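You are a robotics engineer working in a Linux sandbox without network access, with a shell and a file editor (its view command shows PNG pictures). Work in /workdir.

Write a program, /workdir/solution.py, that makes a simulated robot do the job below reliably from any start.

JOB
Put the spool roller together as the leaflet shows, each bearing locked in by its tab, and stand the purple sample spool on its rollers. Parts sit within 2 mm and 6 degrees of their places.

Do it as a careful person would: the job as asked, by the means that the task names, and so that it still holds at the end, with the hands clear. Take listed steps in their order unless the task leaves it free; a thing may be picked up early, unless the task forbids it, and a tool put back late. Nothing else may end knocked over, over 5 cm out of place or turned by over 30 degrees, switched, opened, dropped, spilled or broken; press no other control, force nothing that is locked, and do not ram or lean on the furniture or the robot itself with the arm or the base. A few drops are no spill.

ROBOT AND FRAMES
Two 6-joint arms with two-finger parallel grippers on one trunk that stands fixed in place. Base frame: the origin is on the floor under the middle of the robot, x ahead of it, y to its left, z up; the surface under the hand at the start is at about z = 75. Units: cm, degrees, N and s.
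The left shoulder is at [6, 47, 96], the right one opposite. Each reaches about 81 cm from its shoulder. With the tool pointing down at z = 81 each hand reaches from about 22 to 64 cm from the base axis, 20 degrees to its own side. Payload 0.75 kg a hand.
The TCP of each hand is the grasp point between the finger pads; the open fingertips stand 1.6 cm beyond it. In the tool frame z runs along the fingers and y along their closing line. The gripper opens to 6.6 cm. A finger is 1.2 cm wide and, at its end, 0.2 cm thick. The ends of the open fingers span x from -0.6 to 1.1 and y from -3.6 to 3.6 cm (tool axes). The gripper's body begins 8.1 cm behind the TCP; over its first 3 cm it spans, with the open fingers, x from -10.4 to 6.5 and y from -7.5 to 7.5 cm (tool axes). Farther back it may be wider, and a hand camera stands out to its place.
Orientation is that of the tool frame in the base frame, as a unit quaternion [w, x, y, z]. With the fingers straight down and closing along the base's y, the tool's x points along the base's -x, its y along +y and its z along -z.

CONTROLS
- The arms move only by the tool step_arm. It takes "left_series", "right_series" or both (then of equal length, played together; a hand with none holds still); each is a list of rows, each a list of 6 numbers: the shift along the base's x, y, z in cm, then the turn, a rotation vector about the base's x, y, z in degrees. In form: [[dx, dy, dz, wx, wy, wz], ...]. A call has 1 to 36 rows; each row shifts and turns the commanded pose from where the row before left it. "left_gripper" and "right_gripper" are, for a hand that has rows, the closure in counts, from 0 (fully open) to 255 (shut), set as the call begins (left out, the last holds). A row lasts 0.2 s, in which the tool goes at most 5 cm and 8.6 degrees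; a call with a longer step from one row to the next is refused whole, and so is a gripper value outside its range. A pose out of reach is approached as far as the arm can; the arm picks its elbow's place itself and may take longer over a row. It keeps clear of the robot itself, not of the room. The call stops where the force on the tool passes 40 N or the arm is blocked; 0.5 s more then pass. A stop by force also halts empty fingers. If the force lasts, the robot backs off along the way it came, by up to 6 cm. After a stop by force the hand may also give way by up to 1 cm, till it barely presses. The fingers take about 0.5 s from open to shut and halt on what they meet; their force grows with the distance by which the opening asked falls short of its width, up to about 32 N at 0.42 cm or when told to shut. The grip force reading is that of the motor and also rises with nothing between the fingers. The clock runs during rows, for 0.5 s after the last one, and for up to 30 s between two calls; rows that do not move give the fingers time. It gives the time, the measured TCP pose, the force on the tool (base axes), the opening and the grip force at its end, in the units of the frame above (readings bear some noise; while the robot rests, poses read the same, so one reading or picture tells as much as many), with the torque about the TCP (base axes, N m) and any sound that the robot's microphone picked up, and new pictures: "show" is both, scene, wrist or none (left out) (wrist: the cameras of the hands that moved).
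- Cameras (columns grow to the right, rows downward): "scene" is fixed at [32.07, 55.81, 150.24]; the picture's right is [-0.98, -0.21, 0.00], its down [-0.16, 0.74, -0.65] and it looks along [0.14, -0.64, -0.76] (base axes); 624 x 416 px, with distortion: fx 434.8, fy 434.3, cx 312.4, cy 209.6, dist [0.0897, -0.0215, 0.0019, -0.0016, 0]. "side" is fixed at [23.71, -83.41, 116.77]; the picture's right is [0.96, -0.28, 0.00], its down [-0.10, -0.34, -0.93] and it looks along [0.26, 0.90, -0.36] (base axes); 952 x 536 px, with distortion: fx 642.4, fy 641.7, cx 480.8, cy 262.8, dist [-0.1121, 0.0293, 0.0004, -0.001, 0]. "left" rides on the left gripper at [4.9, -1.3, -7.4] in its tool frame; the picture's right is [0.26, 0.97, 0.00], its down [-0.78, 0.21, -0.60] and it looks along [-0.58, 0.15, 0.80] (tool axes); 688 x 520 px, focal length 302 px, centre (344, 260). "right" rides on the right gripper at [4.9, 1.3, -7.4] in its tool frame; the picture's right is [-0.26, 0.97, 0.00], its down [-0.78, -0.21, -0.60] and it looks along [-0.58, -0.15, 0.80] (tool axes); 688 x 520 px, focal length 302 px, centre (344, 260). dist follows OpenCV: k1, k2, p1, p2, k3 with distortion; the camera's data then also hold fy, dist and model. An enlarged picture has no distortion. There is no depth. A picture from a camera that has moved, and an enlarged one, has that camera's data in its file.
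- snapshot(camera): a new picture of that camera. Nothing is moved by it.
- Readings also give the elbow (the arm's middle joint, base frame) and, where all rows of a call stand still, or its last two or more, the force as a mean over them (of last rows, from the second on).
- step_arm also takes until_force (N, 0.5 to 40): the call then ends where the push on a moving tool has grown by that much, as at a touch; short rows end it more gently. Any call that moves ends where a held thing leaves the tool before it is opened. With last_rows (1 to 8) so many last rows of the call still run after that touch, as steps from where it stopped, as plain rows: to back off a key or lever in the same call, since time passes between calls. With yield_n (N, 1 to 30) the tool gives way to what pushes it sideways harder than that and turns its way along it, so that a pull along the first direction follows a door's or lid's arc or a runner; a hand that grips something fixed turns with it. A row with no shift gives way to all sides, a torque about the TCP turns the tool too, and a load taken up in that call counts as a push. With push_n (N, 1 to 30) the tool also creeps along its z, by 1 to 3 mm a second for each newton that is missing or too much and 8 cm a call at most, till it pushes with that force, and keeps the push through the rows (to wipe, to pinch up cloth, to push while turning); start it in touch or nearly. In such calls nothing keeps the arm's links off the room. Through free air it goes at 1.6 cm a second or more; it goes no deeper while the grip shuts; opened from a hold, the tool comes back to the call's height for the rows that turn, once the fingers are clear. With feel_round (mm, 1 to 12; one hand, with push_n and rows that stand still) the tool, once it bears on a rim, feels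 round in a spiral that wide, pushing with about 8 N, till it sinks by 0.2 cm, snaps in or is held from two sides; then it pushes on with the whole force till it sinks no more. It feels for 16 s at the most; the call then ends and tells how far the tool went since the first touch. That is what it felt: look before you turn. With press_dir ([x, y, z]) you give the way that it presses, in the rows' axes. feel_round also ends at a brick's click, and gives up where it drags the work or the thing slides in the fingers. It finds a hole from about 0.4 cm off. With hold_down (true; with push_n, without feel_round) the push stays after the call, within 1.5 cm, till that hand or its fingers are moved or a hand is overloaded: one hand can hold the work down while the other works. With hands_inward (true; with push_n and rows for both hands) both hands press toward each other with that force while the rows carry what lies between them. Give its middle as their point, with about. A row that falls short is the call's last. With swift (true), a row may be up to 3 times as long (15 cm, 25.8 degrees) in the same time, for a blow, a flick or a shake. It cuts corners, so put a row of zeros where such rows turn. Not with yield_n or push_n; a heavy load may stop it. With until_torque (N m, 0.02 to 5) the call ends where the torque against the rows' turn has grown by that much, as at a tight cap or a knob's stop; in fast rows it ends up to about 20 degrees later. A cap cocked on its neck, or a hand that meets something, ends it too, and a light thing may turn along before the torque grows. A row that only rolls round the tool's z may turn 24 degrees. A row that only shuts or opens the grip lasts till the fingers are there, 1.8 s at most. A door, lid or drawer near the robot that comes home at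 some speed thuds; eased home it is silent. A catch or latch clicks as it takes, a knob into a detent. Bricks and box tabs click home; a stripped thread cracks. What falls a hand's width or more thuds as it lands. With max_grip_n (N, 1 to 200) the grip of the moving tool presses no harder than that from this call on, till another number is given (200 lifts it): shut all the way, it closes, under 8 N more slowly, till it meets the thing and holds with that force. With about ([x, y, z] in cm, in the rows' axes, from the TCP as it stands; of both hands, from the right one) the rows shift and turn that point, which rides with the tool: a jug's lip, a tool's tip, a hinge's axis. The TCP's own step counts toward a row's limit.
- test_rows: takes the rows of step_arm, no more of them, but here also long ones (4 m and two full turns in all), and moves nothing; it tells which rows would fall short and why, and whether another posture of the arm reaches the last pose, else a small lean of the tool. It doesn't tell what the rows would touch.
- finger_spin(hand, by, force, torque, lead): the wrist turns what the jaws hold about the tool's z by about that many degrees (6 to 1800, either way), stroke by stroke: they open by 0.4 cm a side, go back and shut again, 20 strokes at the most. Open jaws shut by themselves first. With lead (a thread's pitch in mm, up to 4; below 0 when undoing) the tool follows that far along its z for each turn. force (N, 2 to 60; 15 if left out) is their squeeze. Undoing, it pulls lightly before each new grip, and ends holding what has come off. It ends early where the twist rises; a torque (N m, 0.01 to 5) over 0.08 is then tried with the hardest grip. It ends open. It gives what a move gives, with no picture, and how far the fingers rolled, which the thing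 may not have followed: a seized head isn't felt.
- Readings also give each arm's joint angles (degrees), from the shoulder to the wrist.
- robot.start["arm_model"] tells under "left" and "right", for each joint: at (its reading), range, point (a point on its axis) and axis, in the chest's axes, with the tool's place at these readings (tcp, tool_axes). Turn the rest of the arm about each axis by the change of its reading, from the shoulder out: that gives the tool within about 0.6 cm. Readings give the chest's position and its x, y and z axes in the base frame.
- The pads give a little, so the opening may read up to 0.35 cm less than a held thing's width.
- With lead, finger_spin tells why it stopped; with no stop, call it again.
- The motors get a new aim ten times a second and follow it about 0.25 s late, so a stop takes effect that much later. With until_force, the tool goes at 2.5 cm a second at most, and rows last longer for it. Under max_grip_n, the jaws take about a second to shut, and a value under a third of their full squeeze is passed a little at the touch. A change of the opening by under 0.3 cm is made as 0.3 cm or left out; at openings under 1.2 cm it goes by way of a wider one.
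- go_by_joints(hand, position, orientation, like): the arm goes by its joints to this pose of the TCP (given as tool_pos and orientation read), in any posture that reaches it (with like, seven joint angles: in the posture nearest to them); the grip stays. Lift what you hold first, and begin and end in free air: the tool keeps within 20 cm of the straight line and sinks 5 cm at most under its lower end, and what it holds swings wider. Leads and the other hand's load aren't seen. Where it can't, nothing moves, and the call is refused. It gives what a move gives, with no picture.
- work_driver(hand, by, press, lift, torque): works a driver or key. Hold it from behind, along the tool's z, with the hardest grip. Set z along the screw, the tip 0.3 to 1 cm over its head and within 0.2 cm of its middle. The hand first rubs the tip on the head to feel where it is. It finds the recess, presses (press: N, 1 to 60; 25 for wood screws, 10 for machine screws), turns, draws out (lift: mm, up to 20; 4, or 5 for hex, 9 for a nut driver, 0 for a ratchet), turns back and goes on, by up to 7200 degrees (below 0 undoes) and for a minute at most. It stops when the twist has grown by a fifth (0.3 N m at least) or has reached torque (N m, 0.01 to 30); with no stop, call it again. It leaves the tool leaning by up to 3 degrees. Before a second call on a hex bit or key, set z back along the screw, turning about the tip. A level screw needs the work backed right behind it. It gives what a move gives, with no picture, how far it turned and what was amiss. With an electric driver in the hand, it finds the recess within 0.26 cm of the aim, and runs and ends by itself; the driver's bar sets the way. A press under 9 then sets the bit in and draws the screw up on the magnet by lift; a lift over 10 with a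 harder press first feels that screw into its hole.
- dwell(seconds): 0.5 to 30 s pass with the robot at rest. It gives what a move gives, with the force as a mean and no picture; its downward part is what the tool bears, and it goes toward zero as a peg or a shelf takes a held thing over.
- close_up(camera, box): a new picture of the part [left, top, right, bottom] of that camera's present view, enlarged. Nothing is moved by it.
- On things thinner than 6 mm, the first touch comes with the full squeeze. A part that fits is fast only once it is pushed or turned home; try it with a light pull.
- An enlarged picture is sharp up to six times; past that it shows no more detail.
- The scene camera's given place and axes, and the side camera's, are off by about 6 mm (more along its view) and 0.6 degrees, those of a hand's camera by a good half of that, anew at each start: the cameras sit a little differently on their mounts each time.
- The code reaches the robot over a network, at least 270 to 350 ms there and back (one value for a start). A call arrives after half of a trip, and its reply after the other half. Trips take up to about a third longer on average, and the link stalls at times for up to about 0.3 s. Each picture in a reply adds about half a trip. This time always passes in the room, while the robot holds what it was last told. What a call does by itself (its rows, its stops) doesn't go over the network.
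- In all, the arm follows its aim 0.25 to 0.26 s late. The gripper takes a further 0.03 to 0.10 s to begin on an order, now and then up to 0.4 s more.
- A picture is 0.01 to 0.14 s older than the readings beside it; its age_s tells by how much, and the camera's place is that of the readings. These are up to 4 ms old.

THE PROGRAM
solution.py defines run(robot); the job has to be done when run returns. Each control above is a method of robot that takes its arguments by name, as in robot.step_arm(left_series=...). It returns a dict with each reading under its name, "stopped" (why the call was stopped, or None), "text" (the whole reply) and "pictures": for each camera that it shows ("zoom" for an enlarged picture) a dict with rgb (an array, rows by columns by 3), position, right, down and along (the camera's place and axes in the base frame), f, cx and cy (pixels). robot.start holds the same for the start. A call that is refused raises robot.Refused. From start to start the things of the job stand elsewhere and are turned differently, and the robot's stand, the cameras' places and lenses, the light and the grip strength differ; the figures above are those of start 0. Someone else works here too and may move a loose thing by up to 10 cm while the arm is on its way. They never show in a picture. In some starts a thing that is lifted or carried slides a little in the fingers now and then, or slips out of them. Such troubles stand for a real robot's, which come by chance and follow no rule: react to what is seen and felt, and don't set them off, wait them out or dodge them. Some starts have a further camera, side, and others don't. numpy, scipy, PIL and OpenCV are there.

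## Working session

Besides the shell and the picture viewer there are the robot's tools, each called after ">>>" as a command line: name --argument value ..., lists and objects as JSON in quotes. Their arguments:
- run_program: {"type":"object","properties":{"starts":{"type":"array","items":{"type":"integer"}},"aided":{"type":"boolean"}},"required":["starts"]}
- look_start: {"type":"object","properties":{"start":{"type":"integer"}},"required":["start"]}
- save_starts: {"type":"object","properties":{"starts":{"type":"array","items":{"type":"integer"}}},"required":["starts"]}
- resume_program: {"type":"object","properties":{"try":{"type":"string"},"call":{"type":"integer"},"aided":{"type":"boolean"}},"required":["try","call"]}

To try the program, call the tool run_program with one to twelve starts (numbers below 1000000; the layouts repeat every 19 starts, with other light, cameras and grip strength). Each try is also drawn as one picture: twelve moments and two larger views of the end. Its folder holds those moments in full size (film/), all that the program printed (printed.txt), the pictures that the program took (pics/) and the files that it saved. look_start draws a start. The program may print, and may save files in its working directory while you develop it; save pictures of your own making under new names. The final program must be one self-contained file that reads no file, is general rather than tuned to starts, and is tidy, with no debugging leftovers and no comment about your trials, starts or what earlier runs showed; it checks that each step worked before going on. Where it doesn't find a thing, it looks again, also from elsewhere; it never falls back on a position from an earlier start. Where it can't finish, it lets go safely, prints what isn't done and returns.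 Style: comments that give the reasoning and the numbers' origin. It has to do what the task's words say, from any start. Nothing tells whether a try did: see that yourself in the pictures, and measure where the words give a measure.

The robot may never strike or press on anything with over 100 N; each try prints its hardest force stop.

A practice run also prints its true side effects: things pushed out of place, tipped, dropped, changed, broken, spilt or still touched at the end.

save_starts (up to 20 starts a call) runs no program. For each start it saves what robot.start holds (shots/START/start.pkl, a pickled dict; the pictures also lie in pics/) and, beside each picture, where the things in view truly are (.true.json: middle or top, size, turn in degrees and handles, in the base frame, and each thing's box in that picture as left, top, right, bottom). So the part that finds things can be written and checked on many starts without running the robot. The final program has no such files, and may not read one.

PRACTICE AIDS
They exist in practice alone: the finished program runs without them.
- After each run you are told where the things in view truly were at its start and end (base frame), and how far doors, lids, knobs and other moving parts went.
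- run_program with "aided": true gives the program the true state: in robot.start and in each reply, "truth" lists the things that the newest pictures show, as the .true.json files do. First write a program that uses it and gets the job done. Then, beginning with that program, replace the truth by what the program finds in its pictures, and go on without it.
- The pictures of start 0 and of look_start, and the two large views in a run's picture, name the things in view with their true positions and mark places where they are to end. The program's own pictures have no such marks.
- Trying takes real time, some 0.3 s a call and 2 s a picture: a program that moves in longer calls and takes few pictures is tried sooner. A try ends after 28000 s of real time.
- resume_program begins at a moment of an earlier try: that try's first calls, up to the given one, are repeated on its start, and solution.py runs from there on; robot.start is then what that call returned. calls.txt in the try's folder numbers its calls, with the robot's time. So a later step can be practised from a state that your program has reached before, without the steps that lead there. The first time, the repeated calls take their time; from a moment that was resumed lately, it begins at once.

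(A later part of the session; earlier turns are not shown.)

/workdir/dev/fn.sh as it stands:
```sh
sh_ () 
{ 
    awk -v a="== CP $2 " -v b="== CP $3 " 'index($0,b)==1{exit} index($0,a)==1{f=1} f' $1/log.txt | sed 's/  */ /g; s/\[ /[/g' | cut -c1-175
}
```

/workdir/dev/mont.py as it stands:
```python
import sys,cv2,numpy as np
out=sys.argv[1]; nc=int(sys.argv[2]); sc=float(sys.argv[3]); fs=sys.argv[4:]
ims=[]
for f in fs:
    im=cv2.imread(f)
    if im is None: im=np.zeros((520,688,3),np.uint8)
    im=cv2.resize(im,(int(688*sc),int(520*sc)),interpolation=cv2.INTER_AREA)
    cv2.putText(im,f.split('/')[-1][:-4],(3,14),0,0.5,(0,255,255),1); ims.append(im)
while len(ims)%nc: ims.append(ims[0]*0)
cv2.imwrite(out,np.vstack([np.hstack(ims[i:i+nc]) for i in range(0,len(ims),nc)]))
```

```bash
cd /workdir/runs; for s in 76 77 79 81 82 84 85 86 87; do echo "--- $s"; awk '/ take .* tab /{g=$3" w"$8} /^  hold /{for(i=1;i<=NF;i++) if($i=="lean") l=$(i+1)} /corner_in/{printf "\n%s %s L%s:",$2,g,l; f=1; next} f&&/^     (glide|lean)/{gsub(/[\[\]]/," "); printf " | %5.2f %5.2f %4.2f",$3,$4,$5; if(!t){t=1; printf " t%d",$7}; next} f{f=0;t=0; if(/Trying/) printf " FAIL"}' 022_start$s/log.txt; echo; done
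```

```text
--- 76

522 left w2.20 L0: |  0.58  0.31 1.99 t-18 |  0.50 -0.21 2.06 | -0.03 -0.19 1.91 | -0.23 -0.32 1.93 | -0.12 -0.29 1.83 | -0.04 -0.11 1.42
602 left w2.20 L49: | -0.45  0.20 2.21 t17 | -0.53 -0.16 2.20 |  0.04 -0.25 2.21 |  0.14 -0.09 1.85 |  0.08 -0.03 1.53 |  0.00  0.12 1.03
659 right w2.20 L61: | -0.69  0.34 2.13 t17 | -0.48 -0.12 2.08 |  0.05 -0.21 2.16 |  0.11 -0.22 2.03 |  0.10 -0.25 2.09 | -0.20 -0.31 2.07 FAIL
674 right w2.20 L61: | -0.64  0.47 2.01 t18 | -0.47 -0.10 2.07 |  0.07 -0.18 2.02 |  0.14 -0.23 1.99 |  0.08 -0.28 2.13 | -0.15 -0.32 2.14 FAIL
686 right w2.20 L61: | -0.65  0.32 2.13 t18 | -0.54 -0.17 2.08 |  0.04 -0.21 2.11 |  0.06 -0.28 2.01 |  0.01 -0.31 2.15 | -0.15 -0.33 2.13 FAIL
721 right w2.20 L49: |  0.53  0.28 2.12 t-17 |  0.76 -0.09 2.16 |  0.15 -0.11 2.14 |  0.11 -0.11 1.96 | -0.02 -0.04 1.75 |  0.08  0.09 1.02
777 right w2.20 L60: | -0.77  0.36 2.01 t17 | -0.49 -0.18 2.20 |  0.09 -0.20 2.18 |  0.07 -0.26 1.96 |  0.06 -0.27 2.10 | -0.08 -0.27 2.10 FAIL
789 right w2.20 L61: | -0.79  0.45 1.99 t18 | -0.49 -0.11 2.06 |  0.09 -0.18 2.09 |  0.13 -0.24 2.01 |  0.10 -0.25 2.12 | -0.30 -0.30 2.13 FAIL
801 right w2.20 L61: | -0.68  0.40 1.97 t17 | -0.59 -0.14 2.15 |  0.10 -0.22 2.19 |  0.14 -0.23 2.00 |  0.02 -0.26 2.13 | -0.12 -0.27 2.15 FAIL
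838 right w2.20 L50: | -0.57  0.23 2.02 t17 | -0.44 -0.11 2.06 |  0.07 -0.15 2.10 |  0.09 -0.19 2.05 |  0.07 -0.22 2.17 | -0.19 -0.36 2.17 FAIL
--- 77

555 left w2.20 L0: | -0.63  0.23 2.26 t17 | -0.61 -0.20 2.15 |  0.05 -0.16 2.09 |  0.09 -0.20 1.91 |  0.16 -0.17 1.70 |  0.15 -0.11 1.20
584 left w2.20 L0: |  0.57  0.25 2.18 t-18 |  0.38 -0.23 2.09 |  0.07 -0.25 2.14 |  0.01 -0.31 2.09 | -0.08 -0.26 1.86 |  0.04 -0.26 1.35
618 right w2.20 L1: | -0.55  0.24 2.16 t18 | -0.57 -0.09 2.24 | -0.03 -0.15 2.01 |  0.27 -0.24 2.13 |  0.24 -0.18 1.91 |  0.11 -0.00 1.36
697 right w2.20 L61: |  0.55  0.12 2.47 t-17 |  0.61 -0.13 2.28 | -0.18 -0.16 2.29 | -0.15 -0.15 2.04 | -0.46 -0.16 2.19 | -0.49 -0.26 2.17 FAIL
712 right w2.20 L61: |  0.47  0.11 2.30 t-17 |  0.55 -0.09 2.24 | -0.14 -0.17 2.28 | -0.07 -0.13 2.04 | -0.51 -0.06 2.14 | -0.55 -0.14 2.12 FAIL
750 right w2.20 L51: |  0.69  0.14 2.26 t-17 |  0.71 -0.17 2.18 | -0.03 -0.18 2.21 | -0.04 -0.19 1.90 | -0.08 -0.14 1.68 | -0.02 -0.11 1.00
--- 79

512 right w2.20 L0: |  0.58  0.23 2.26 t-18 |  0.65 -0.26 2.18 |  0.06 -0.30 2.20 |  0.02 -0.31 1.96 | -0.07 -0.28 1.77 |  0.02 -0.21 1.18
544 left w2.20 L0: |  0.69  0.34 2.06 t-18 |  0.62 -0.21 2.18 |  0.08 -0.18 1.98 | -0.12 -0.26 2.01 | -0.16 -0.26 1.89 | -0.05 -0.15 1.13
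576 left w2.20 L0: |  0.60  0.27 2.19 t-18 |  0.56 -0.12 2.15 |  0.01 -0.21 2.04 | -0.18 -0.26 2.13 | -0.17 -0.18 1.88 | -0.09 -0.11 1.27
628 right w2.20 L51: |  0.43  0.26 2.12 t-17 |  0.70 -0.18 2.12 | -0.08 -0.17 2.30 | -0.13 -0.23 2.05 | -0.18 -0.15 1.84 | -0.14 -0.15 1.20
--- 81

608 right w2.20 L1: |  0.49  0.32 2.21 t-17 |  0.42 -0.07 2.30 |  0.01 -0.10 2.32 | -0.16 -0.13 2.05 | -0.21 -0.12 1.86 |  0.13  0.06 1.30
641 right w2.20 L15: |  0.55  0.28 2.15 t-17 |  0.57 -0.20 2.20 |  0.11 -0.20 2.26 |  0.02 -0.19 2.19 | -0.04 -0.14 2.01 |  0.22 -0.04 1.15
676 left w2.20 L15: |  0.54  0.10 2.50 t-18 |  0.69 -0.27 2.44 FAIL
686 left w2.20 L14: |  0.76  0.19 2.41 t-18 |  0.56 -0.29 2.29 |  0.05 -0.33 2.25 | -0.33 -0.40 2.22 | -0.12 -0.37 1.99 |  0.06 -0.42 1.54
719 left w2.20 L30: |  0.63  0.15 2.34 t-17 |  0.50 -0.14 2.22 |  0.07 -0.12 2.09 | -0.08 -0.24 2.17 | -0.20 -0.24 1.99 | -0.03 -0.18 1.54
--- 82

542 right w2.20 L1: | -0.66  0.30 2.14 t18 | -0.53 -0.25 2.17 | -0.12 -0.35 2.08 |  0.11 -0.44 1.94 |  0.09 -0.42 1.78 | -0.04 -0.27 1.24
591 left w2.20 L0: |  0.59  0.29 2.14 t-17 |  0.51 -0.17 2.17 |  0.03 -0.23 2.07 | -0.25 -0.34 2.08 | -0.16 -0.27 1.92 | -0.10 -0.25 1.44
622 left w2.20 L15: |  0.76  0.10 2.42 t-18 |  0.80 -0.24 2.41 FAIL
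638 left w2.20 L22: |  0.74  0.14 2.08 t-18 |  0.56 -0.17 2.19 |  0.13 -0.24 2.03 | -0.26 -0.29 1.95 | -0.35 -0.28 1.81 | -0.20 -0.24 1.26
702 right w2.20 L60: | -0.70  0.29 2.11 t18 | -0.72 -0.11 2.13 | -0.10 -0.21 2.33 | -0.09 -0.28 2.16 | -0.10 -0.30 2.29 | -0.26 -0.38 2.27 FAIL
716 right w2.20 L61: | -0.80  0.23 2.34 t18 | -0.70 -0.25 2.35 | -0.15 -0.28 2.20 | -0.10 -0.44 2.20 | -0.11 -0.44 2.28 | -0.29 -0.55 2.27 FAIL
730 right w2.20 L62: | -0.68  0.17 2.11 t18 | -0.73 -0.22 2.46 FAIL
763 right w2.20 L49: | -0.57  0.31 2.03 t17 | -0.33 -0.19 1.94 |  0.02 -0.13 2.28 |  0.07 -0.30 2.10 |  0.06 -0.28 1.69 | -0.14 -0.26 1.38
--- 84

667 left w2.20 L1: |  0.62  0.37 2.07 t-17 |  0.55 -0.20 2.11 |  0.09 -0.24 2.06 | -0.04 -0.30 2.02 | -0.07 -0.25 1.76 | -0.01 -0.14 1.14
711 left w2.20 L0: | -0.62  0.33 2.10 t18 | -0.64 -0.22 2.18 | -0.00 -0.22 2.15 | -0.01 -0.17 1.89 |  0.09 -0.11 1.62 |  0.09 -0.24 1.38
749 right w2.20 L0: |  0.55  0.23 2.19 t-18 |  0.52 -0.09 2.15 |  0.16 -0.11 2.18 |  0.02 -0.17 2.02 | -0.05 -0.14 1.78 |  0.02  0.04 1.14
781 right w2.20 L30: |  0.49  0.17 2.32 t-17 |  0.74 -0.31 2.31 FAIL
792 right w2.20 L30: |  0.62  0.34 2.06 t-18 |  0.74 -0.30 2.18 FAIL
803 right w2.20 L30: |  0.65  0.23 2.15 t-18 |  0.85 -0.23 2.20 | -0.23 -0.27 2.18 | -0.35 -0.24 2.06 | -0.42 -0.16 1.83 | -0.11 -0.06 1.11
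898 right w2.20 L50: |  0.61  0.23 2.16 t-18 |  0.69 -0.14 2.16 |  0.05 -0.13 2.11 | -0.01 -0.18 1.98 |  0.00 -0.18 1.75 |  0.04 -0.09 1.19
--- 85

465 right w2.20 L0: |  0.58  0.29 2.03 t-18 |  0.58 -0.23 2.08 |  0.00 -0.25 2.20 | -0.02 -0.24 1.92 | -0.10 -0.26 1.68 | -0.05 -0.12 1.12
498 left w2.20 L8: | -0.55  0.22 2.13 t17 | -0.58 -0.07 2.05 | -0.10 -0.08 2.09 |  0.03 -0.10 1.87 |  0.07 -0.09 1.61 |  0.06 -0.06 1.54
531 left w2.20 L0: | -0.60  0.16 2.26 t17 | -0.70 -0.14 2.17 | -0.11 -0.15 2.20 | -0.06 -0.18 1.97 | -0.03 -0.16 1.67 | -0.03 -0.04 1.05
572 right w2.20 L15: |  0.62  0.25 2.04 t-17 |  0.61 -0.17 2.16 | -0.19 -0.16 2.05 | -0.12 -0.15 1.76 | -0.19 -0.07 1.52 | -0.09  0.15 1.01
--- 86

490 right w2.20 L0: | -0.63  0.26 1.99 t17 | -0.53 -0.16 2.13 | -0.04 -0.15 2.00 |  0.15 -0.20 1.93 |  0.25 -0.19 1.76 |  0.05 -0.16 1.42
520 right w2.20 L1: |  0.56  0.21 2.14 t-17 |  0.68 -0.14 2.19 |  0.06 -0.12 2.16 |  0.03 -0.16 1.96 | -0.02 -0.14 1.72 |  0.10  0.04 1.05
559 left w2.20 L24: |  0.73  0.12 2.42 t-18 |  0.76 -0.20 2.39 FAIL
567 left w2.20 L25: |  0.65  0.40 2.04 t-18 |  0.69  0.18 2.09 | -0.07  0.06 1.95 | -0.33 -0.05 2.01 | -0.47 -0.11 1.98 | -0.53 -0.30 1.97 FAIL
581 left w2.20 L25: |  0.86  0.30 2.29 t-18 |  0.54 -0.34 2.30 FAIL
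618 left w2.20 L25: |  0.71  0.32 2.31 t-18 |  0.46 -0.36 2.30 FAIL
629 left w2.20 L31: |  0.76  0.23 2.30 t-18 |  0.42 -0.37 2.31 FAIL
639 left w2.20 L31: |  0.72  0.36 2.28 t-18 |  0.32 -0.42 2.46 FAIL
678 left w2.20 L50: | -0.40  0.13 2.39 t17 | -0.86 -0.16 2.23 | -0.03 -0.19 2.21 |  0.04 -0.13 1.79 |  0.05 -0.03 1.46 |  0.07 -0.19 1.16
716 left w2.20 L50: | -0.53  0.14 2.38 t17 | -0.82 -0.10 2.07 | -0.10 -0.11 2.24 | -0.09 -0.11 1.88 | -0.00 -0.11 1.61 | -0.11  0.15 0.85
--- 87

516 left w2.20 L1: |  0.64  0.36 2.09 t-18 |  0.70 -0.21 2.26 |  0.00 -0.17 2.00 | -0.08 -0.24 1.96 | -0.19 -0.23 1.77 | -0.09 -0.13 1.24
551 left w2.20 L32: | -0.72  0.37 1.97 t17 | -0.86 -0.12 2.14 |  0.22 -0.12 2.13 |  0.40  0.08 2.03 |  0.38  0.12 1.73 |  0.08  0.18 1.08
611 left w2.20 L40: | -0.70  0.25 2.12 t18 | -0.73 -0.06 2.08 | -0.05 -0.10 2.20 | -0.04 -0.09 1.93 |  0.02 -0.08 1.65 | -0.09  0.04 0.98
641 right w2.20 L1: | -0.66  0.21 2.22 t17 | -0.52 -0.28 2.18 | -0.07 -0.43 2.16 |  0.12 -0.46 2.15 |  0.10 -0.39 1.84 |  0.02 -0.24 1.32
676 right w2.20 L50: | -0.62  0.19 2.12 t18 | -0.35 -0.16 2.03 | -0.07 -0.18 2.20 |  0.06 -0.25 2.17 |  0.10 -0.25 1.89 | -0.07 -0.06 1.28
```

```bash
cd /workdir/runs/022_start76; python3 ../../dev/mont.py /tmp/o.png 3 0.7 p109*.jpg p110*.jpg p122*.jpg p132*.jpg p133*.jpg p142*.jpg
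```

```text
(no output)
```

View /tmp/o.png

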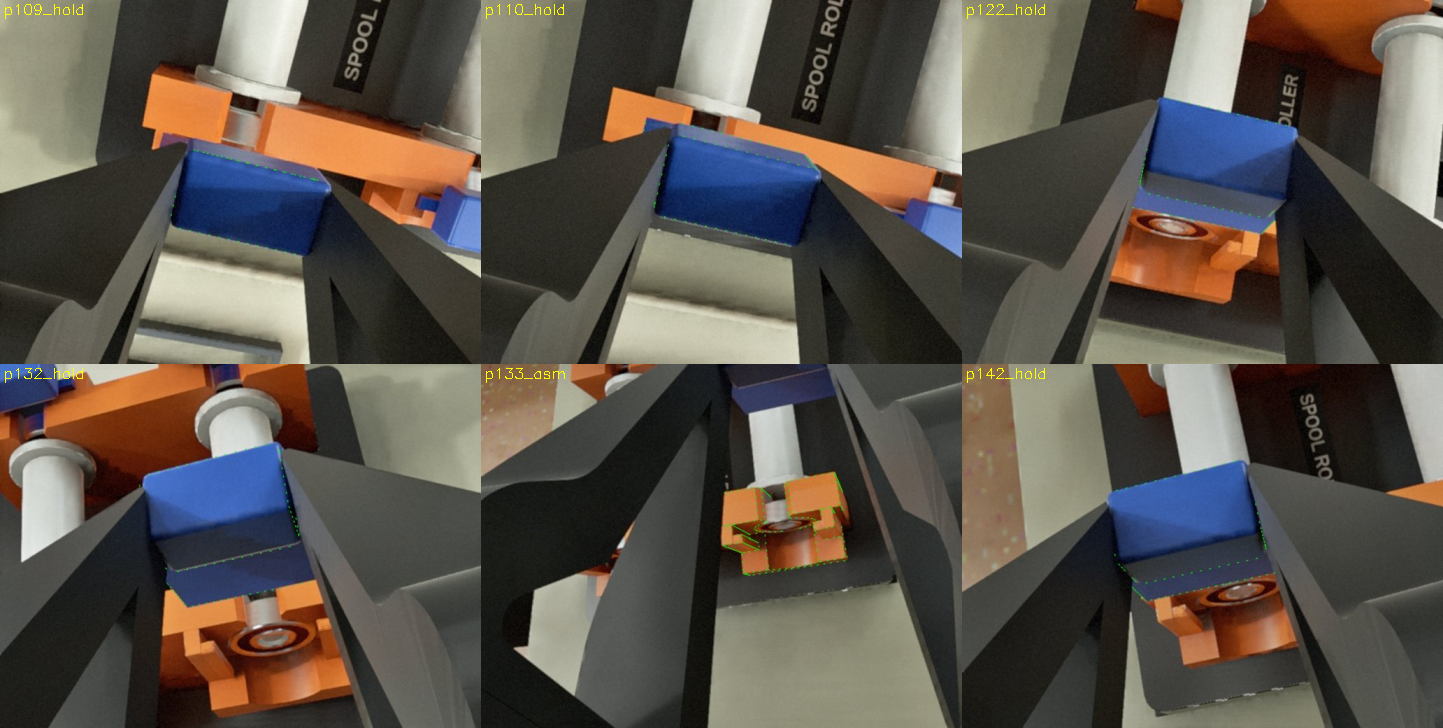

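```bash
cd /workdir/runs; . ../dev/fn.sh; sh_ 022_start85 587 674 | head -60; sh_ 022_start82 781 823 | head -30;  sh_ 022_start81 738 824 | head -24
```

```text
== CP 587 build_in guide t 1195 cpu 73 pics 158
 look guide True [33.59 33.08 77.69] [-0.01 -0.12 0. -1.43 1.02 -0.15] sp 0.01 sh 0.88 vw 0.91 col 0.98 p115_look_guide
 take 591 left guide cost 1.4 w 1.00 gap 1.90 lean 2 [33.59 33.08 77.69]
 last look 0.98 p116_lastlook
 took gap 0.97 miss [0. 0.05 -0.08 -0.04 0. 0. ]
 hold 606 True [-0.16 -0.04 -0.02 0.57 -2.05 0.08] raw [-0.16 -0.04 -0.03 0.57 -2.05 0.08] lean 0 sp 0.03 sh 0.90 vw 0.72 col 0.91 p117_hold
 assembly 608 left True [0.03 -0.06 0. -0.62 -0.27 0.01] z 75.00 whole 0.88 sp 0.56 sh 0.99 vw 0.39 col 0.95 p118_asm
 peck 608
 glide 610 [1.12 0.09 1.3 -0.43 -0.72 0.96] F [0.7 5.2 1.7]
 glide 612 [-0.16 0.01 1.13 -0.13 -0.37 0.39] F [1.6 1.2 1.6]
 glide 614 [-0.22 0.09 1.09 -0.04 -0.29 0.23] F [4.2 -0.8 3.8]
 glide 616 [-0.23 -0.11 1.35 0.05 -0.21 -0.07] F [-0.9 5.8 0.2]
 glide 618 [-0.29 -0.11 1.23 -0.2 -0.13 0.09] F [1.9 0.2 1.3]
 glide 620 [-0.27 -0.14 1.23 -0.52 -0.11 -0.08] F [1. -0.2 1.9]
 glide 622 [-0.27 -0.1 1.09 -0.26 -0.03 -0.65] F [0.5 -0.7 1.2]
 glide 624 [-0.18 -0.07 1.07 -0.42 0.13 -0.32] F [0.3 -1.4 5.7]
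 glide 626 [0.09 0.12 1.19 -0.08 0.11 -0.23] F [-0.9 0.4 0.7]
 glide 627 [0.16 -0.03 1.08 -0.5 -0.11 -0.25] F [0.4 -2.2 12.1]
 press 628 [0.17 -0.04 1.08 -0.67 -0.27 -0.1 ] F [2.1 -3.8 9.3]
 glide 630 [0.17 0. 1.36 -0.66 -0.11 -0.24] F [-0.2 -0.6 1.7]
 glide 632 [0.13 0.06 1.29 -0.41 -0.04 -0.08] F [-1.7 4.8 1.2]
 glide 634 [0.02 -0.1 1.36 -0.43 -0.21 0.08] F [1.3 -0.8 1.1]
 glide 635 [-0.01 -0.1 1.07 -0.43 -0.2 0.07] F [-0.2 0.8 10.6]
 press 636 [-0.01 -0.11 1.07 -0.43 -0.2 0.07] F [0.6 0.4 9.1]
 glide 638 [-0.1 -0.02 1.28 -0.5 0.05 -0.24] F [0.1 -1.1 1. ]
 glide 639 [0. -0.21 1.07 -0.35 -0.12 -0.08] F [-3.7 7.1 5.8]
 press 640 [0.01 -0.22 1.07 -0.51 -0.12 -0.08] F [-1.2 4.2 5.3]
 glide 642 [0.14 -0.16 1.3 -0.58 -0.2 -0.08] F [0. -1.5 1.3]
 glide 643 [0.12 -0.12 1.06 -0.59 -0.19 -0.09] F [-1.1 2.1 9.3]
 press 644 [0.13 -0.13 1.06 -0.59 -0.2 -0.09] F [1.4 -3.2 9.9]
 hold 646 True [0.07 0.04 -0. -0.55 1.04 -0.08] raw [0.07 0.03 -0.01 -0.55 1.04 -0.08] lean 1 sp 0.00 sh 0.93 vw 0.75 col 0.86 p119_hold
 assembly 648 left False [0. 0. 0. 0. 0. 0.] z 75.00 whole 0.93 sp 0.14 sh 0.59 vw 0.68 col 0.38 p120_asm
 assembly 651 right False [0. 0. 0. 0. 0. 0.] z 75.00 whole 0.59 sp 0.00 sh 0.57 vw 1.00 col 0.66 p121_asm
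 assembly 654 left False [0. 0. 0. 0. 0. 0.] z 75.00 whole 0.57 sp 0.07 sh 0.47 vw 0.88 col 0.66 p122_asm
 assembly 657 right True [-6.82 -1.41 -0. 0.62 0.92 4.12] z 75.00 whole 0.89 sp 0.97 sh 0.95 vw 0.63 col 1.00 p123_asm
Trying again: the base has been moved
 recover 657 [(0.97, array([-1.79, 6.95, -23.1 , -0.24, -1.77, 88.31]))]
== CP 657 build_in guide t 1343 cpu 78 pics 168
 hold 660 True [0.01 0.01 -0.01 -0.12 0.04 0.11] raw [0.01 0. -0.02 -0.12 0.04 0.11] lean 1 sp 0.00 sh 0.92 vw 0.75 col 0.91 p124_hold
 assembly 662 left True [0.13 -0.08 -0. 0.61 -0.99 0.23] z 75.00 whole 0.89 sp 0.64 sh 0.88 vw 0.41 col 1.00 p125_asm
 peck 662
 glide 664 [-0.1 -0.06 1.22 -0.12 -0.11 0.1 ] F [0.8 -2. 1.5]
 glide 665 [-0.06 0.01 1.04 0.13 -0.05 0.09] F [-0.6 1.8 12.9]
 press 666 [0.01 0.12 0.62 0.52 -0.15 0.24] F [-1.6 3.2 2.1]
 seat 666
 glide 667 [0.02 0.09 0.51 0.38 0.02 0.24] F [0.8 -3.2 -1.1]
 glide 668 [0.01 0.07 0.11 0.05 0.05 0.22] F [-0.6 -0.7 7.3]
 assembly 673 left True [-0.06 0.1 0.01 -0.21 0.64 -0.25] z 75.00 whole 0.85 sp 0.75 sh 0.97 vw 0.50 col 1.00 p126_asm
 sits 674 left guide True [0.02 -0. -0. -0.23 -0.14 0.56] sp 0.00 sh 0.91 vw 0.79 col 1.00 p127_sits
== CP 781 build_in guide t 1636 cpu 92 pics 211
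 look guide True [46.96 30.33 77.68] [0.07 0.09 -0.02 0.06 -0.13 -0.01] sp 0.00 sh 0.95 vw 0.89 col 1.00 p159_look_guide
 take 784 left guide cost 2.0 w 1.00 gap 1.90 lean 15 [46.96 30.33 77.68]
 last look 1.00 p160_lastlook
 took gap 0.99 miss [0. 0.05 0.06 0.21 -0. -0. ]
 hold 798 True [-0. 0.03 0. -0.35 -0.03 -0.23] raw [-0.01 0.04 0.02 -0.35 -0.03 -0.24] lean 15 sp 0.00 sh 0.88 vw 0.62 col 0.77 p161_hold
 assembly 800 left False [0. 0. 0. 0. 0. 0.] z 75.01 whole 0.88 sp 0.20 sh 0.37 vw 0.52 col 0.00 p162_asm
 assembly 803 right True [-0.28 2.92 -0.01 0.15 0.19 -16.98] z 74.99 whole 0.90 sp 0.84 sh 1.00 vw 0.47 col 1.00 p163_asm
Trying again: the base has been moved
 recover 803 [(0.99, array([1.39, 19.9 , -23.73, -11.94, -12.37, 87.83]))]
== CP 803 build_in guide t 1692 cpu 94 pics 217
 hold 806 True [0.13 0. 0.02 0.08 1.63 -0.3 ] raw [0.15 -0.01 -0.02 0.08 1.62 -0.3 ] lean 14 sp 0.03 sh 0.81 vw 0.64 col 0.85 p164_hold
 assembly 808 left True [0.01 -0.02 -0.01 0.4 -0.48 -0.04] z 74.99 whole 0.81 sp 0.79 sh 0.89 vw 0.37 col 1.00 p165_asm
 peck 808
 glide 810 [0.05 0.04 0.95 0.06 0.1 -0.08] F [-3.1 4.4 1.3]
 glide 811 [-0. 0. 0.48 -0.07 -0.09 0.05] F [0.6 -1.5 2.8]
 seat 811
 glide 812 [-0.02 0. 0.02 0.01 -0. 0.05] F [-0.9 1.4 4.6]
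 assembly 818 left True [-0. -0.01 0. -0.61 0.16 0.02] z 74.99 whole 0.77 sp 0.95 sh 0.99 vw 0.48 col 0.96 p166_asm
 sits 819 left guide False [0.07 -0.02 0. -0.34 -1.94 -6.36] sp 0.18 sh 0.47 vw 0.78 col 1.00 p167_sits
 assembly 822 left True [-0.01 0.03 -0. -0.3 0.22 0.01] z 74.99 whole 0.85 sp 0.69 sh 0.95 vw 0.43 col 0.96 p168_asm
 sits 823 left guide True [0.01 0.07 0.02 1.62 0.62 -0.36] sp 0.01 sh 0.97 vw 0.80 col 0.83 p169_sits
== CP 738 build_in guide t 1456 cpu 84 pics 187
 look guide True [44.03 21.39 77.66] [0.02 -0.15 -0.04 -0.2 -0.34 2.08] sp 0.00 sh 0.89 vw 0.81 col 1.00 p141_look_guide
 take 741 left guide cost 7.3 w 1.00 gap 1.90 lean 30 [44.03 21.39 77.66]
 last look 0.97 p142_lastlook
 took gap 0.96 miss [-0. -0.01 0.1 -0.13 0. -0. ]
 hold 752 True [-0.08 0. 0.05 0.54 -2.3 1.21] raw [-0.05 -0.01 -0.01 0.53 -2.38 1.22] lean 30 sp 0.00 sh 0.91 vw 0.91 col 0.97 p143_hold
 assembly 754 left False [0. 0. 0. 0. 0. 0.] z 75.01 whole 0.91 sp 0.50 sh 0.37 vw 0.58 col 0.49 p144_asm
 assembly 757 right True [-0.12 2.59 -0.01 -0.02 0.06 -15.73] z 75.00 whole 0.90 sp 0.80 sh 1.00 vw 0.56 col 0.96 p145_asm
Trying again: the base has been moved
 recover 757 [(0.96, array([1.37, -16.72, -27.43, -22.96, 23.23, -86.47]))]
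== CP 757 build_in guide t 1502 cpu 87 pics 193
 hold 760 True [0.01 -0. -0.02 -0.15 -0.26 -0.3 ] raw [0.03 -0.01 -0.07 -0.16 -0.3 -0.31] lean 27 sp 0.00 sh 0.86 vw 0.91 col 0.97 p146_hold
 assembly 762 left True [-0.06 -0.27 0.03 -0.71 0.14 -0.06] z 75.03 whole 0.90 sp 0.20 sh 0.95 vw 0.38 col 1.00 p147_asm
 peck 762
 glide 764 [1.09 0.15 2.84 -1.3 -1.02 1.01] F [-0.2 10.7 18.4]
 glide 766 [0.78 0.23 2.77 -1.27 -1.59 1.03] F [1.4 6.2 16.6]
 glide 768 [0.6 0.18 2.72 -1.51 -1.61 1.51] F [4.2 4.6 20.7]
 glide 770 [-3.58 -0.87 -0.59 1.33 1.42 -2.03] F [-0.2 -1.4 5.7]
 glide 772 [-1.27 -0.59 -0.15 0.87 1.55 -1.87] F [-1.4 0. -1.6]
 glide 774 [0.6 -0.32 0.79 0.04 0.29 -1.22] F [-3.3 1.1 2. ]
 glide 776 [0.57 0.41 0.98 0.35 0.07 -0.68] F [-2.2 2.3 0.2]
 glide 778 [0.36 0.56 0.82 0.53 0.65 -0.14] F [-4.8 5.5 2.7]
 glide 780 [0.45 0.09 0.92 0.11 0.05 -0.19] F [-3.7 4.4 1. ]
 glide 782 [0.24 0.14 1.14 -0.16 0.1 -0.14] F [2.8 -3.8 -0.4]
```

```bash
cd /workdir/runs; . ../dev/fn.sh; sh_ 022_start78 285 410 | sed 's/\] \[[^]]*\] \[[^]]*\]$/]/'; sh_ 022_start78 410 603 | grep -v "recognise.* no \|scan"| sed 's/\] \[[^]]*\] \[[^]]*\]$/]/' | head -70
```

```text
== CP 285 build_in bearing t 576 cpu 50 pics 103
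 look bearing True [44.23 13.82 76.5 ] [-0.2 0.02 0.02 -0.37 -0. -1.52] sp 0.00 sh 0.80 vw 0.93 col 1.00 p068_look_bearing
 take 288 left bearing cost 4.2 w 2.20 gap 3.10 lean 25 [44.23 13.82 76.5 ]
 last look 1.00 p069_lastlook
 took gap 2.06 miss [0. 0.01 -0.08 0.18 0. 0. ]
 hold 300 True [0.05 0.02 0.05 -0.09 1.01 -0.25] raw [0.04 0.02 0.08 -0.08 1.02 -0.26] lean 24 sp 0.57 sh 0.78 vw 0.89 col 1.00 p070_hold
 assembly 301 left True [-0.04 -0.01 0.01 -0.22 0.41 -0.3 ] z 75.02 whole 0.79 sp 0.11 sh 0.88 vw 0.63 col 1.00 p071_asm
 cradle 301
 glide 307 [0.19 0.21 0.27 -0.34 -0.2 0.39] F [-4.2 4.7 1.4]
 lean 308 [0.13 0.24 0.01 0.1 -0.14 0.38] F [-3.2 4.5 1. ]
 lean 309 [0. 0.07 -0.03 0.11 -0.02 0.19] F [-3.6 3.3 1.1]
 assembly 315 left True [-0.02 -0.02 -0. -0.18 0.08 -0.12] z 75.01 whole 0.86 sp 0.25 sh 0.93 vw 0.81 col 1.00 p072_asm
 sits 316 left bearing True [0. 0.01 0.01 -0.72 0. 1. ] out 1.45 sp 0.75 sh 0.84 vw 0.91 col 1.00 p073_sits
== CP 316 build_in bearing t 628 cpu 53 pics 110
 look bearing True [47.53 -28.76 76.49] [-0. 0.03 0.01 1.32 -0.05 0.28] sp 0.00 sh 0.85 vw 0.87 col 1.00 p074_look_bearing
 take 320 right bearing cost 3.8 w 2.20 gap 3.10 lean 25 [47.53 -28.76 76.49]
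 last look 1.00 p075_lastlook
 took gap 2.06 miss [0. -0.02 -0.12 -0.38 0. 0. ]
 hold 333 True [-0.07 0.03 0.03 0.19 0.36 0.13] raw [-0.1 0.02 0.08 0.18 0.38 0.15] lean 25 sp 0.55 sh 0.82 vw 0.88 col 1.00 p076_hold
 assembly 334 right True [0.02 0.02 -0.04 -0.16 -0.12 0.58] z 74.98 whole 0.89 sp 0.07 sh 0.95 vw 0.54 col 1.00 p077_asm
 cradle 334
 glide 337 [-0.17 0.36 0.26 0.06 -0. -0.39] F [-3. -2.4 1.9]
 lean 338 [-0.24 0.24 0.28 -0.12 0.13 -0.5 ] F [-4.3 -3.9 5.3]
 lean 339 [-0.12 0.05 0.15 0.03 0.37 -0.22] F [-1.9 -2. 5.6]
 lean 340 [0.14 0.12 -0.02 0.07 -0.37 0.19] F [-1. -0.6 3.5]
 lean 341 [0.01 0. -0.04 -0.1 -0.13 -0.19] F [-4.2 -3.4 2. ]
 assembly 347 right True [0.03 0.06 0.02 0.19 0.04 0.16] z 75.00 whole 0.84 sp 0.16 sh 0.92 vw 0.82 col 0.96 p078_asm
 sits 348 right bearing True [-0.02 0.01 -0.05 -0.24 0. -0.25] out 1.50 sp 0.76 sh 0.83 vw 0.91 col 1.00 p079_sits
== CP 348 push_home bearing t 698 cpu 57 pics 117
 assembly 351 left True [-0. -0.08 0.02 -0.29 -0.05 -0.65] z 75.02 whole 0.81 sp 0.24 sh 0.91 vw 0.83 col 0.96 p080_asm
 sits 352 left bearing True [-0.02 0.02 0.04 -0.44 -0. 0.76] out 1.44 sp 0.73 sh 0.87 vw 0.96 col 1.00 p081_sits
 assembly 353 right True [-0.05 0.08 -0.03 0.21 -0.35 0.35] z 74.98 whole 0.83 sp 0.31 sh 0.91 vw 0.81 col 0.98 p082_asm
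 sits 354 right bearing True [-0.03 0.02 -0.03 -0.41 -0. -0.03] out 1.50 sp 0.75 sh 0.88 vw 0.91 col 1.00 p083_sits
 push 0.14 0 0.3 -> 1.85 [-0.04 1.75 0.02] [0.1 1.96 -0. ]
 push 0.3 0 0.3 -> 1.46 [-0.02 1.43 -0. ] [-0.03 1.49 -0. ]
 push 0.3 0 0.3 -> 1.12 [-0.01 1.11 -0.02] [0.1 1.13 0.07]
 push 0.14 0 0.3 -> 0.87 [0.03 0.92 -0.04] [-0.04 0.82 -0.02]
 push 0.14 0 0.3 -> 0.59 [0.11 0.67 0.2 ] [-0.02 0.52 0.1 ]
 push 0.14 0 0.3 -> 0.51 [0.06 0.52 -0.05] [-0.08 0.5 -0.02]
 push 0.14 0 0.3 -> 0.44 [0.18 0.42 0.14] [-0.16 0.45 -0. ]
 push 0.14 0 0.3 -> 0.47 [0.17 0.48 -0.1 ] [-0.17 0.46 -0.03]
 push 0.14 0 1 -> 0.48 [-0.05 0.49 -0.18] [-0.11 0.47 0.1 ]
 push -0.3 0 0 -> 0.69 [-0.37 0.8 -0.25] [0.26 0.59 -0.07]
 push 0.14 0.12 0.3 -> 0.54 [-0.2 0.65 0.16] [-0.01 0.43 0.19]
 push 0.14 0.12 0.3 -> 0.43 [-0.23 0.42 0.11] [-0.16 0.45 -0.04]
 push 0.14 0.12 0.3 -> 0.42 [-0.16 0.31 0.11] [-0.13 0.53 0.07]
 push 0.14 0.12 2 -> 0.39 [0.06 0.16 0.13] [0.29 0.62 0.1 ]
 push -0.3 0.12 0 -> 0.46 [0.01 0.28 0.13] [0.36 0.63 0.18]
 push 0.14 -0.06 0.3 -> 0.42 [0.05 0.23 0.14] [-0.21 0.61 -0.1 ]
 push 0.14 -0.06 0.3 -> 0.40 [0.07 0.2 0.08] [-0.24 0.6 -0.08]
 push 0.14 -0.06 3.5 -> 0.33 [0.19 0.04 0.12] [0.16 0.61 0.07]
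 push 0.14 -0.06 0.3 -> 0.28 [0.21 0.06 0.11] [0.02 0.5 -0.2 ]
 push 0.14 -0.06 0.3 -> 0.27 [0.2 0.09 0.05] [0.01 0.46 -0.15]
 push 0.14 -0.06 3.5 -> 0.26 [0.2 0.09 -0.03] [0.01 0.42 -0.11]
 push -0.3 -0.06 0 -> 0.38 [-0.18 0.29 -0.28] [0.27 0.47 0.01]
 push 0.14 0.06 0.3 -> 0.30 [-0.07 0.22 -0.17] [-0.15 0.37 0.06]
 push 0.14 0.06 0.3 -> 0.28 [-0.04 0.21 -0.08] [-0.32 0.35 0.14]
 push 0.14 0.06 5 -> 0.24 [-0.02 0.09 0.09] [0.3 0.39 -0.06]
 push -0.3 0.06 0 -> 0.37 [-0.19 0.31 -0.07] [0.03 0.43 0.16]
 assembly 398 left True [0.37 -0.39 0.04 -0.12 0.34 -2.1 ] z 75.02 whole 0.72 sp 0.26 sh 0.90 vw 0.84 col 0.96 p084_asm
 sits 399 left bearing False [-0.01 -0.97 -0.03 1.91 0. 4.51] out 1.44 sp 0.64 sh 0.54 vw 0.70 col 1.00 p085_sits
 assembly 402 left True [-0.05 -0. -0.01 0.19 -0.07 0.1 ] z 75.01 whole 0.78 sp 0.19 sh 0.89 vw 0.87 col 0.98 p086_asm
 sits 403 left bearing False [0. -0.95 -0.05 5.77 -0.01 11.14] out 1.44 sp 0.71 sh 0.72 vw 0.76 col 1.00 p087_sits
 assembly 405 left True [-0.01 -0.02 0. -0.02 -0.02 0.14] z 75.01 whole 0.77 sp 0.08 sh 0.90 vw 0.91 col 0.98 p088_asm
 sits 406 left bearing False [0.01 -0.95 -0.03 0.19 -0.01 3.17] out 1.44 sp 0.63 sh 0.49 vw 0.65 col 0.77 p089_sits
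 assembly 408 left True [0.1 0.04 -0. -0.09 -0.63 0.31] z 75.01 whole 0.74 sp 0.27 sh 0.91 vw 0.70 col 0.98 p090_asm
 sits 409 left bearing False [-0.02 -0.93 -0.01 4.06 -0. 4.07] out 1.44 sp 0.77 sh 0.61 vw 0.76 col 0.95 p091_sits
 look bearing True [43.22 -1.95 78.83] [-0.02 -0.89 0.04 7.69 0.48 12.83] sp 0.80 sh 0.94 vw 0.83 col 1.00 p092_look_bearing
Trying again: the bearing does not sit right
 recover 410 [(6.58, array([-18.82, -20.28, -19.08, -20.97, 19.02, -90.37]))]
== CP 410 build_in bearing t 808 cpu 63 pics 130
 FIND AGAIN bearing [43.22 -1.95 78.83]
Trying again: a bearing is not to be found
 recover 524 [(6.58, array([11.71, 5.93, -25.54, -22.66, 32.7 , 15.07]))]
== CP 524 build_in bearing t 1129 cpu 162 pics 204
 look bearing True [49.05 13.82 76.49] [-0.28 0.02 -0.02 0.66 -0. -0.86] sp 0.00 sh 0.83 vw 0.91 col 1.00 p141_look_bearing
 take 528 left bearing cost 4.2 w 2.20 gap 3.10 lean 25 [49.05 13.82 76.49]
 last look 0.95 p142_lastlook
 took gap 2.06 miss [0. -0.04 0.06 0.01 0. 0. ]
 hold 542 True [-0.06 0.02 -0.03 -0.24 0.04 -0.4 ] raw [-0.08 0.02 -0. -0.27 0.05 -0.4 ] lean 25 sp 0.55 sh 0.83 vw 0.89 col 1.00 p143_hold
 assembly 543 left True [-0.09 -0.02 0.01 0.12 0.7 -0.49] z 75.02 whole 0.82 sp 0.05 sh 0.87 vw 0.71 col 0.94 p144_asm
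 cradle 543
 glide 547 [0.03 0.2 0.12 -0.19 0.05 0.15] F [-5.1 5.2 0.9]
 lean 548 [-0.03 0.18 0.05 0.07 0.23 -0.13] F [-2.5 3.5 0.9]
 lean 549 [0.05 0.04 -0.04 -0.01 0.18 0.05] F [-4.4 4.7 1.2]
 assembly 555 left True [-0. -0.01 0. -0.05 0.18 -0.09] z 75.02 whole 0.81 sp 0.19 sh 0.90 vw 0.81 col 1.00 p145_asm
 sits 556 left bearing True [-0.03 0.05 0.01 -0.66 0. 0.35] out 1.49 sp 0.73 sh 0.82 vw 0.93 col 1.00 p146_sits
== CP 556 push_home bearing t 1191 cpu 165 pics 211
 assembly 559 left True [0.05 -0. -0.01 -0.16 -0.15 0.07] z 75.01 whole 0.80 sp 0.27 sh 0.87 vw 0.83 col 0.98 p147_asm
 sits 560 left bearing True [-0.03 0.04 0. -0.58 -0. 0.06] out 1.48 sp 0.76 sh 0.83 vw 0.91 col 1.00 p148_sits
 assembly 561 right True [-0.06 0.03 -0.02 0.08 -0.34 0.18] z 74.99 whole 0.83 sp 0.16 sh 0.92 vw 0.82 col 0.91 p149_asm
 sits 562 right bearing True [-0.03 -1.31 -0.04 -0.35 -0. 0.09] out 0.17 sp 0.77 sh 0.92 vw 0.59 col 1.00 p150_sits
 push 0.14 0 0.3 -> 1.18 [-0.07 1.83 0.09] [-0.03 0.53 0.01]
 push 0.14 0 0.3 -> 0.99 [0.04 1.67 0.04] [-0.01 0.3 0.01]
 push 0.14 0 0.3 -> 0.82 [-0.05 1.5 -0.01] [-0.23 0.14 0.16]
 push 0.14 0 0.3 -> 0.74 [0.01 1.38 0.03] [-0.01 0.11 -0.04]
 push 0.14 0 0.3 -> 0.71 [0.07 1.28 -0.05] [0.06 0.13 -0.1 ]
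 push 0.14 0 1 -> 0.51 [-0.28 0.96 -0.02] [0.16 0.06 -0.06]
 push 0.14 0 0.3 -> 0.47 [-0.14 0.85 -0.17] [0. 0.08 -0.13]
 push 0.14 0 0.3 -> 0.47 [0.19 0.86 -0.05] [-0.09 0.07 -0.11]
 push 0.14 0 1 -> 0.48 [0.23 0.86 -0.03] [-0.01 0.1 -0.01]
 push -0.3 0 0 -> 0.67 [-0.22 1.07 0.04] [0.16 0.27 0.2 ]
 push 0.14 0.12 0.3 -> 0.48 [0.13 0.88 0.3 ] [-0.06 0.09 0.1 ]
 push 0.14 0.12 0.3 -> 0.49 [0.13 0.87 0.23] [-0.18 0.12 0.12]
 push 0.14 0.12 2 -> 0.46 [0.02 0.86 0.09] [0.18 0.07 0.17]
 push -0.3 0.12 0 -> 0.64 [-0.23 1.07 0.03] [0.13 0.2 0.23]
 push 0.14 -0.06 0.3 -> 0.48 [0.05 0.87 0.05] [-0.22 0.09 -0.08]
 push 0.14 -0.06 0.3 -> 0.48 [0.12 0.87 -0.06] [-0.2 0.09 -0.09]
 push 0.14 -0.06 3.5 -> 0.46 [-0.19 0.84 -0.38] [0.01 0.08 -0.18]
 push -0.3 -0.06 0 -> 0.64 [-0.16 1.07 -0.16] [0.33 0.21 -0.06]
 push 0.14 0.06 0.3 -> 0.50 [0.22 0.91 0.19] [-0.01 0.09 0.17]
 push 0.14 0.06 0.3 -> 0.47 [0.22 0.89 0.19] [-0.11 0.06 -0.03]
 push 0.14 0.06 5 -> 0.44 [0.13 0.84 0.03] [-0.04 0.04 0.03]
 push -0.3 0.06 0 -> 0.64 [-0.41 1.07 0.09] [0.06 0.2 0.13]
 assembly 598 left True [0.06 0.01 0.02 -0.07 0.33 -0.45] z 75.01 whole 0.76 sp 0.21 sh 0.89 vw 0.84 col 0.98 p151_asm
 sits 599 left bearing True [-0.03 -0.6 -0.01 -0.47 -0. 0.1 ] out 0.85 sp 0.76 sh 0.95 vw 0.76 col 1.00 p152_sits
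 assembly 600 right True [-0.12 0.04 -0.02 0.12 -0.35 0.31] z 74.99 whole 0.85 sp 0.14 sh 0.91 vw 0.87 col 0.96 p153_asm
 sits 601 right bearing True [-0.02 -1.3 -0.04 -0.23 0. 0.05] out 0.18 sp 0.78 sh 0.91 vw 0.58 col 1.00 p154_sits
Trying again: a bearing does not go home
 recover 601 [(6.61, array([-11.89, -5.33, 0.16, 19.15, -17.23, -87.46]))]
```

```bash
cd /workdir/runs; . ../dev/fn.sh; sh_ 022_start80 418 529 | sed 's/\] \[[^]]*\] \[[^]]*\]$/]/'; python3 ../dev/mont.py /tmp/o.png 3 0.7 022_start78/p08[5,7,9]*.jpg 022_start78/p092*.jpg $(ls 022_start80/p*_sits.jpg | tail -2)
```

```text
== CP 418 build_in bearing t 897 cpu 61 pics 131
 look bearing True [49.63 -33.05 76.49] [-0.03 -0.12 0.01 0.48 -0.66 0.17] sp 0.00 sh 0.81 vw 0.96 col 1.00 p093_look_bearing
 take 423 right bearing cost 5.5 w 2.20 gap 3.10 lean 25 [49.63 -33.05 76.49]
 last look 1.00 p094_lastlook
 took gap 2.06 miss [0. 0.07 -0.14 0.06 -0. 0. ]
 hold 434 True [0.17 -0.06 0.05 0.11 1.02 0.79] raw [0.18 -0.06 0.03 0.11 1.02 0.79] lean 25 sp 0.61 sh 0.83 vw 0.91 col 1.00 p095_hold
 assembly 435 right True [-0.05 0.03 -0. -0.14 0.03 -0.54] z 74.99 whole 0.89 sp 0.14 sh 0.94 vw 0.67 col 0.96 p096_asm
 cradle 435
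 glide 438 [-0.22 0.35 0.17 -0.23 0.31 -0.47] F [-3. -2.5 2.2]
 lean 439 [-0.25 0.27 0.13 -0.3 0.26 -0.3 ] F [-5.4 -4.6 3.5]
 lean 440 [-0.24 0.36 0.1 -0.13 0.05 -0.5 ] F [1.7 -1. 3. ]
 lean 441 [-0.25 0.34 0.1 -0.14 0.03 -0.58] F [-1.8 -3.9 4.9]
 lean 442 [-0.25 0.33 0.09 -0.14 0.03 -0.58] F [1.6 -1.3 5.5]
Trying again: the bearing does not lie in its cradle
 recover 442 [(2.06, array([5.82, -18.01, -5.28, 55.07, -0.13, 114.75]))]
== CP 443 build_in bearing t 965 cpu 63 pics 136
 hold 445 True [0.22 0.01 0.19 -0.12 0.05 0.13] raw [-0.04 0.03 0.27 -0.67 11.49 -1.02] lean 26 (np.float64(0.84), np.float64(0.76)) sp 0.48 sh 0.39 vw 0.89 col 0.45 p097_hold
 assembly 446 right True [-0.01 0.03 0.01 -0.06 0.05 0.06] z 75.00 whole 0.86 sp 0.14 sh 0.96 vw 0.69 col 0.91 p098_asm
 cradle 446
 glide 452 [-0.18 0.46 0.32 -0.09 0.14 -0.09] F [-2.8 -1.9 1. ]
 lean 453 [-0.14 0.28 0.08 -0.16 0.02 -0.23] F [-2.9 -2. 1.6]
 lean 454 [-0.11 0.22 0.04 0.15 0.36 -0.22] F [-1.7 -1.7 1. ]
 assembly 460 right True [0.03 -0.03 0. 0.02 -0.1 -0.18] z 75.00 whole 0.81 sp 0.16 sh 0.93 vw 0.83 col 0.94 p099_asm
 sits 461 right bearing True [0. 0.17 -0.04 -0.05 0. -0.79] out 1.65 sp 0.79 sh 0.84 vw 1.00 col 1.00 p100_sits
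== CP 461 push_home bearing t 994 cpu 66 pics 140
 assembly 464 left True [-0.02 -0.08 0.01 0.08 0.34 0.2 ] z 75.00 whole 0.88 sp 0.13 sh 0.93 vw 0.54 col 0.98 p101_asm
 sits 465 left bearing True [-0.03 0.04 0. -0.46 0. -0.09] out 1.49 sp 0.76 sh 0.84 vw 0.91 col 1.00 p102_sits
 assembly 466 right True [0. 0.16 0.02 -0.13 0.35 0.52] z 75.02 whole 0.87 sp 0.25 sh 0.95 vw 0.55 col 1.00 p103_asm
 sits 467 right bearing True [-0. 0.22 -0.01 0.19 0. -1.41] out 1.67 sp 0.78 sh 0.87 vw 1.00 col 1.00 p104_sits
 push 0.14 0 0.3 -> 1.81 [-0.09 1.71 0.08] [-0.04 1.9 0.14]
 push 0.3 0 0.3 -> 1.38 [-0.09 1.23 0.01] [0.15 1.53 -0.14]
 push 0.3 0 0.3 -> 0.96 [-0.08 0.85 -0.01] [-0.08 1.07 0.15]
 push 0.14 0 0.3 -> 0.82 [0.05 0.68 0.04] [0.14 0.96 -0.11]
 push 0.14 0 0.3 -> 0.55 [0.04 0.44 0.03] [-0.17 0.66 0.08]
 push 0.14 0 0.3 -> 0.45 [0.16 0.38 0.06] [-0.08 0.52 0.1 ]
 push 0.14 0 0.3 -> 0.49 [0.2 0.41 -0.08] [0. 0.57 -0.19]
 push 0.14 0 1 -> 0.46 [-0.04 0.44 -0.21] [-0.06 0.48 0.01]
 push -0.3 0 0 -> 0.79 [-0.28 0.8 -0.14] [0.09 0.77 -0.05]
 push 0.14 0.12 0.3 -> 0.58 [0.07 0.65 0.24] [0.11 0.51 0.06]
 push 0.14 0.12 0.3 -> 0.41 [0.04 0.51 0.33] [-0.14 0.31 0.37]
 push 0.14 0.12 0.3 -> 0.42 [-0.01 0.44 0.24] [-0.25 0.4 0.06]
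 push 0.14 0.12 2 -> 0.39 [0.05 0.37 0.25] [-0.18 0.41 0.05]
 push -0.3 0.12 0 -> 0.51 [-0.16 0.53 -0. ] [0.31 0.48 0.12]
 push 0.14 -0.06 0.3 -> 0.42 [0.13 0.41 -0.14] [0.07 0.44 -0.07]
 push 0.14 -0.06 0.3 -> 0.42 [0.11 0.38 -0.19] [-0.15 0.47 -0.08]
 push 0.14 -0.06 3.5 -> 0.36 [-0.05 0.28 -0.25] [0.09 0.44 0.03]
 push 0.14 -0.06 0.3 -> 0.36 [-0.1 0.28 -0.22] [0.07 0.45 -0.14]
 push 0.14 -0.06 3.5 -> 0.33 [0. 0.22 -0.01] [0.08 0.44 -0.13]
 push -0.3 -0.06 0 -> 0.48 [-0.14 0.35 -0.11] [0.15 0.61 -0.08]
 push 0.14 0.06 0.3 -> 0.27 [0.07 0.1 0.33] [0.02 0.45 0.08]
 push 0.14 0.06 0.3 -> 0.25 [0.23 0.06 0.27] [-0.19 0.44 0.1 ]
 push 0.14 0.06 5 -> 0.23 [0.28 0.05 0.22] [-0.02 0.41 0.08]
 push -0.3 0.06 0 -> 0.43 [-0.4 0.22 -0.11] [0.15 0.65 -0.01]
 assembly 509 left True [0.01 -0.13 -0.03 0.19 -0.4 -0.3 ] z 74.99 whole 0.77 sp 0.14 sh 0.89 vw 0.85 col 1.00 p105_asm
 sits 510 left bearing True [0.01 -1.27 -0.03 -0.54 0. 0.09] out 0.20 sp 0.76 sh 0.90 vw 0.63 col 1.00 p106_sits
 assembly 513 right True [0. 0.09 0.02 -0.01 0.09 0.28] z 75.01 whole 0.79 sp 0.09 sh 0.92 vw 0.85 col 0.98 p107_asm
 sits 514 right bearing True [0.01 -1.21 0.01 -0.22 0. -0.32] out 0.24 sp 0.90 sh 0.90 vw 0.76 col 1.00 p108_sits
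 assembly 517 left True [0.07 -0.09 -0.02 0.01 -0.42 0.08] z 75.00 whole 0.82 sp 0.14 sh 0.93 vw 0.79 col 1.00 p109_asm
 sits 518 left bearing True [-0.01 -1.32 -0.03 -0.55 -0. -0.29] out 0.15 sp 0.76 sh 0.91 vw 0.56 col 1.00 p110_sits
 assembly 521 right True [-0.02 0.11 0. -0.14 0.22 -0.32] z 75.00 whole 0.80 sp 0.05 sh 0.91 vw 0.78 col 0.85 p111_asm
 sits 522 right bearing False [0.01 -0.91 0.04 3.68 -0.03 -0.08] out 1.67 sp 0.74 sh 0.54 vw 0.85 col 1.00 p112_sits
 assembly 524 right True [-0.02 0.03 -0. -0.15 0.29 0.13] z 75.00 whole 0.81 sp 0.06 sh 0.94 vw 0.78 col 0.96 p113_asm
 sits 525 right bearing False [-0.01 -0.94 -0.01 6.47 -0.01 1.28] out 1.67 sp 0.79 sh 0.57 vw 0.69 col 0.97 p114_sits
 assembly 527 right True [0.03 -0.08 0. 0.34 -0.5 -0.32] z 75.00 whole 0.81 sp 0.19 sh 0.92 vw 0.71 col 0.87 p115_asm
 sits 528 right bearing False [0.02 -0.96 -0. 4.16 -0.01 2.87] out 1.67 sp 0.73 sh 0.52 vw 0.76 col 1.00 p116_sits
 look bearing True [45.46 -11.83 78.76] [-0. 1.2 -0.04 -13.79 -0.96 0.26] sp 0.77 sh 0.89 vw 0.83 col 1.00 p117_look_bearing
Trying again: the bearing does not sit right
 recover 529 [(6.58, array([3.09, -15.82, -10.43, 37.07, 3.77, 89.09]))]
```

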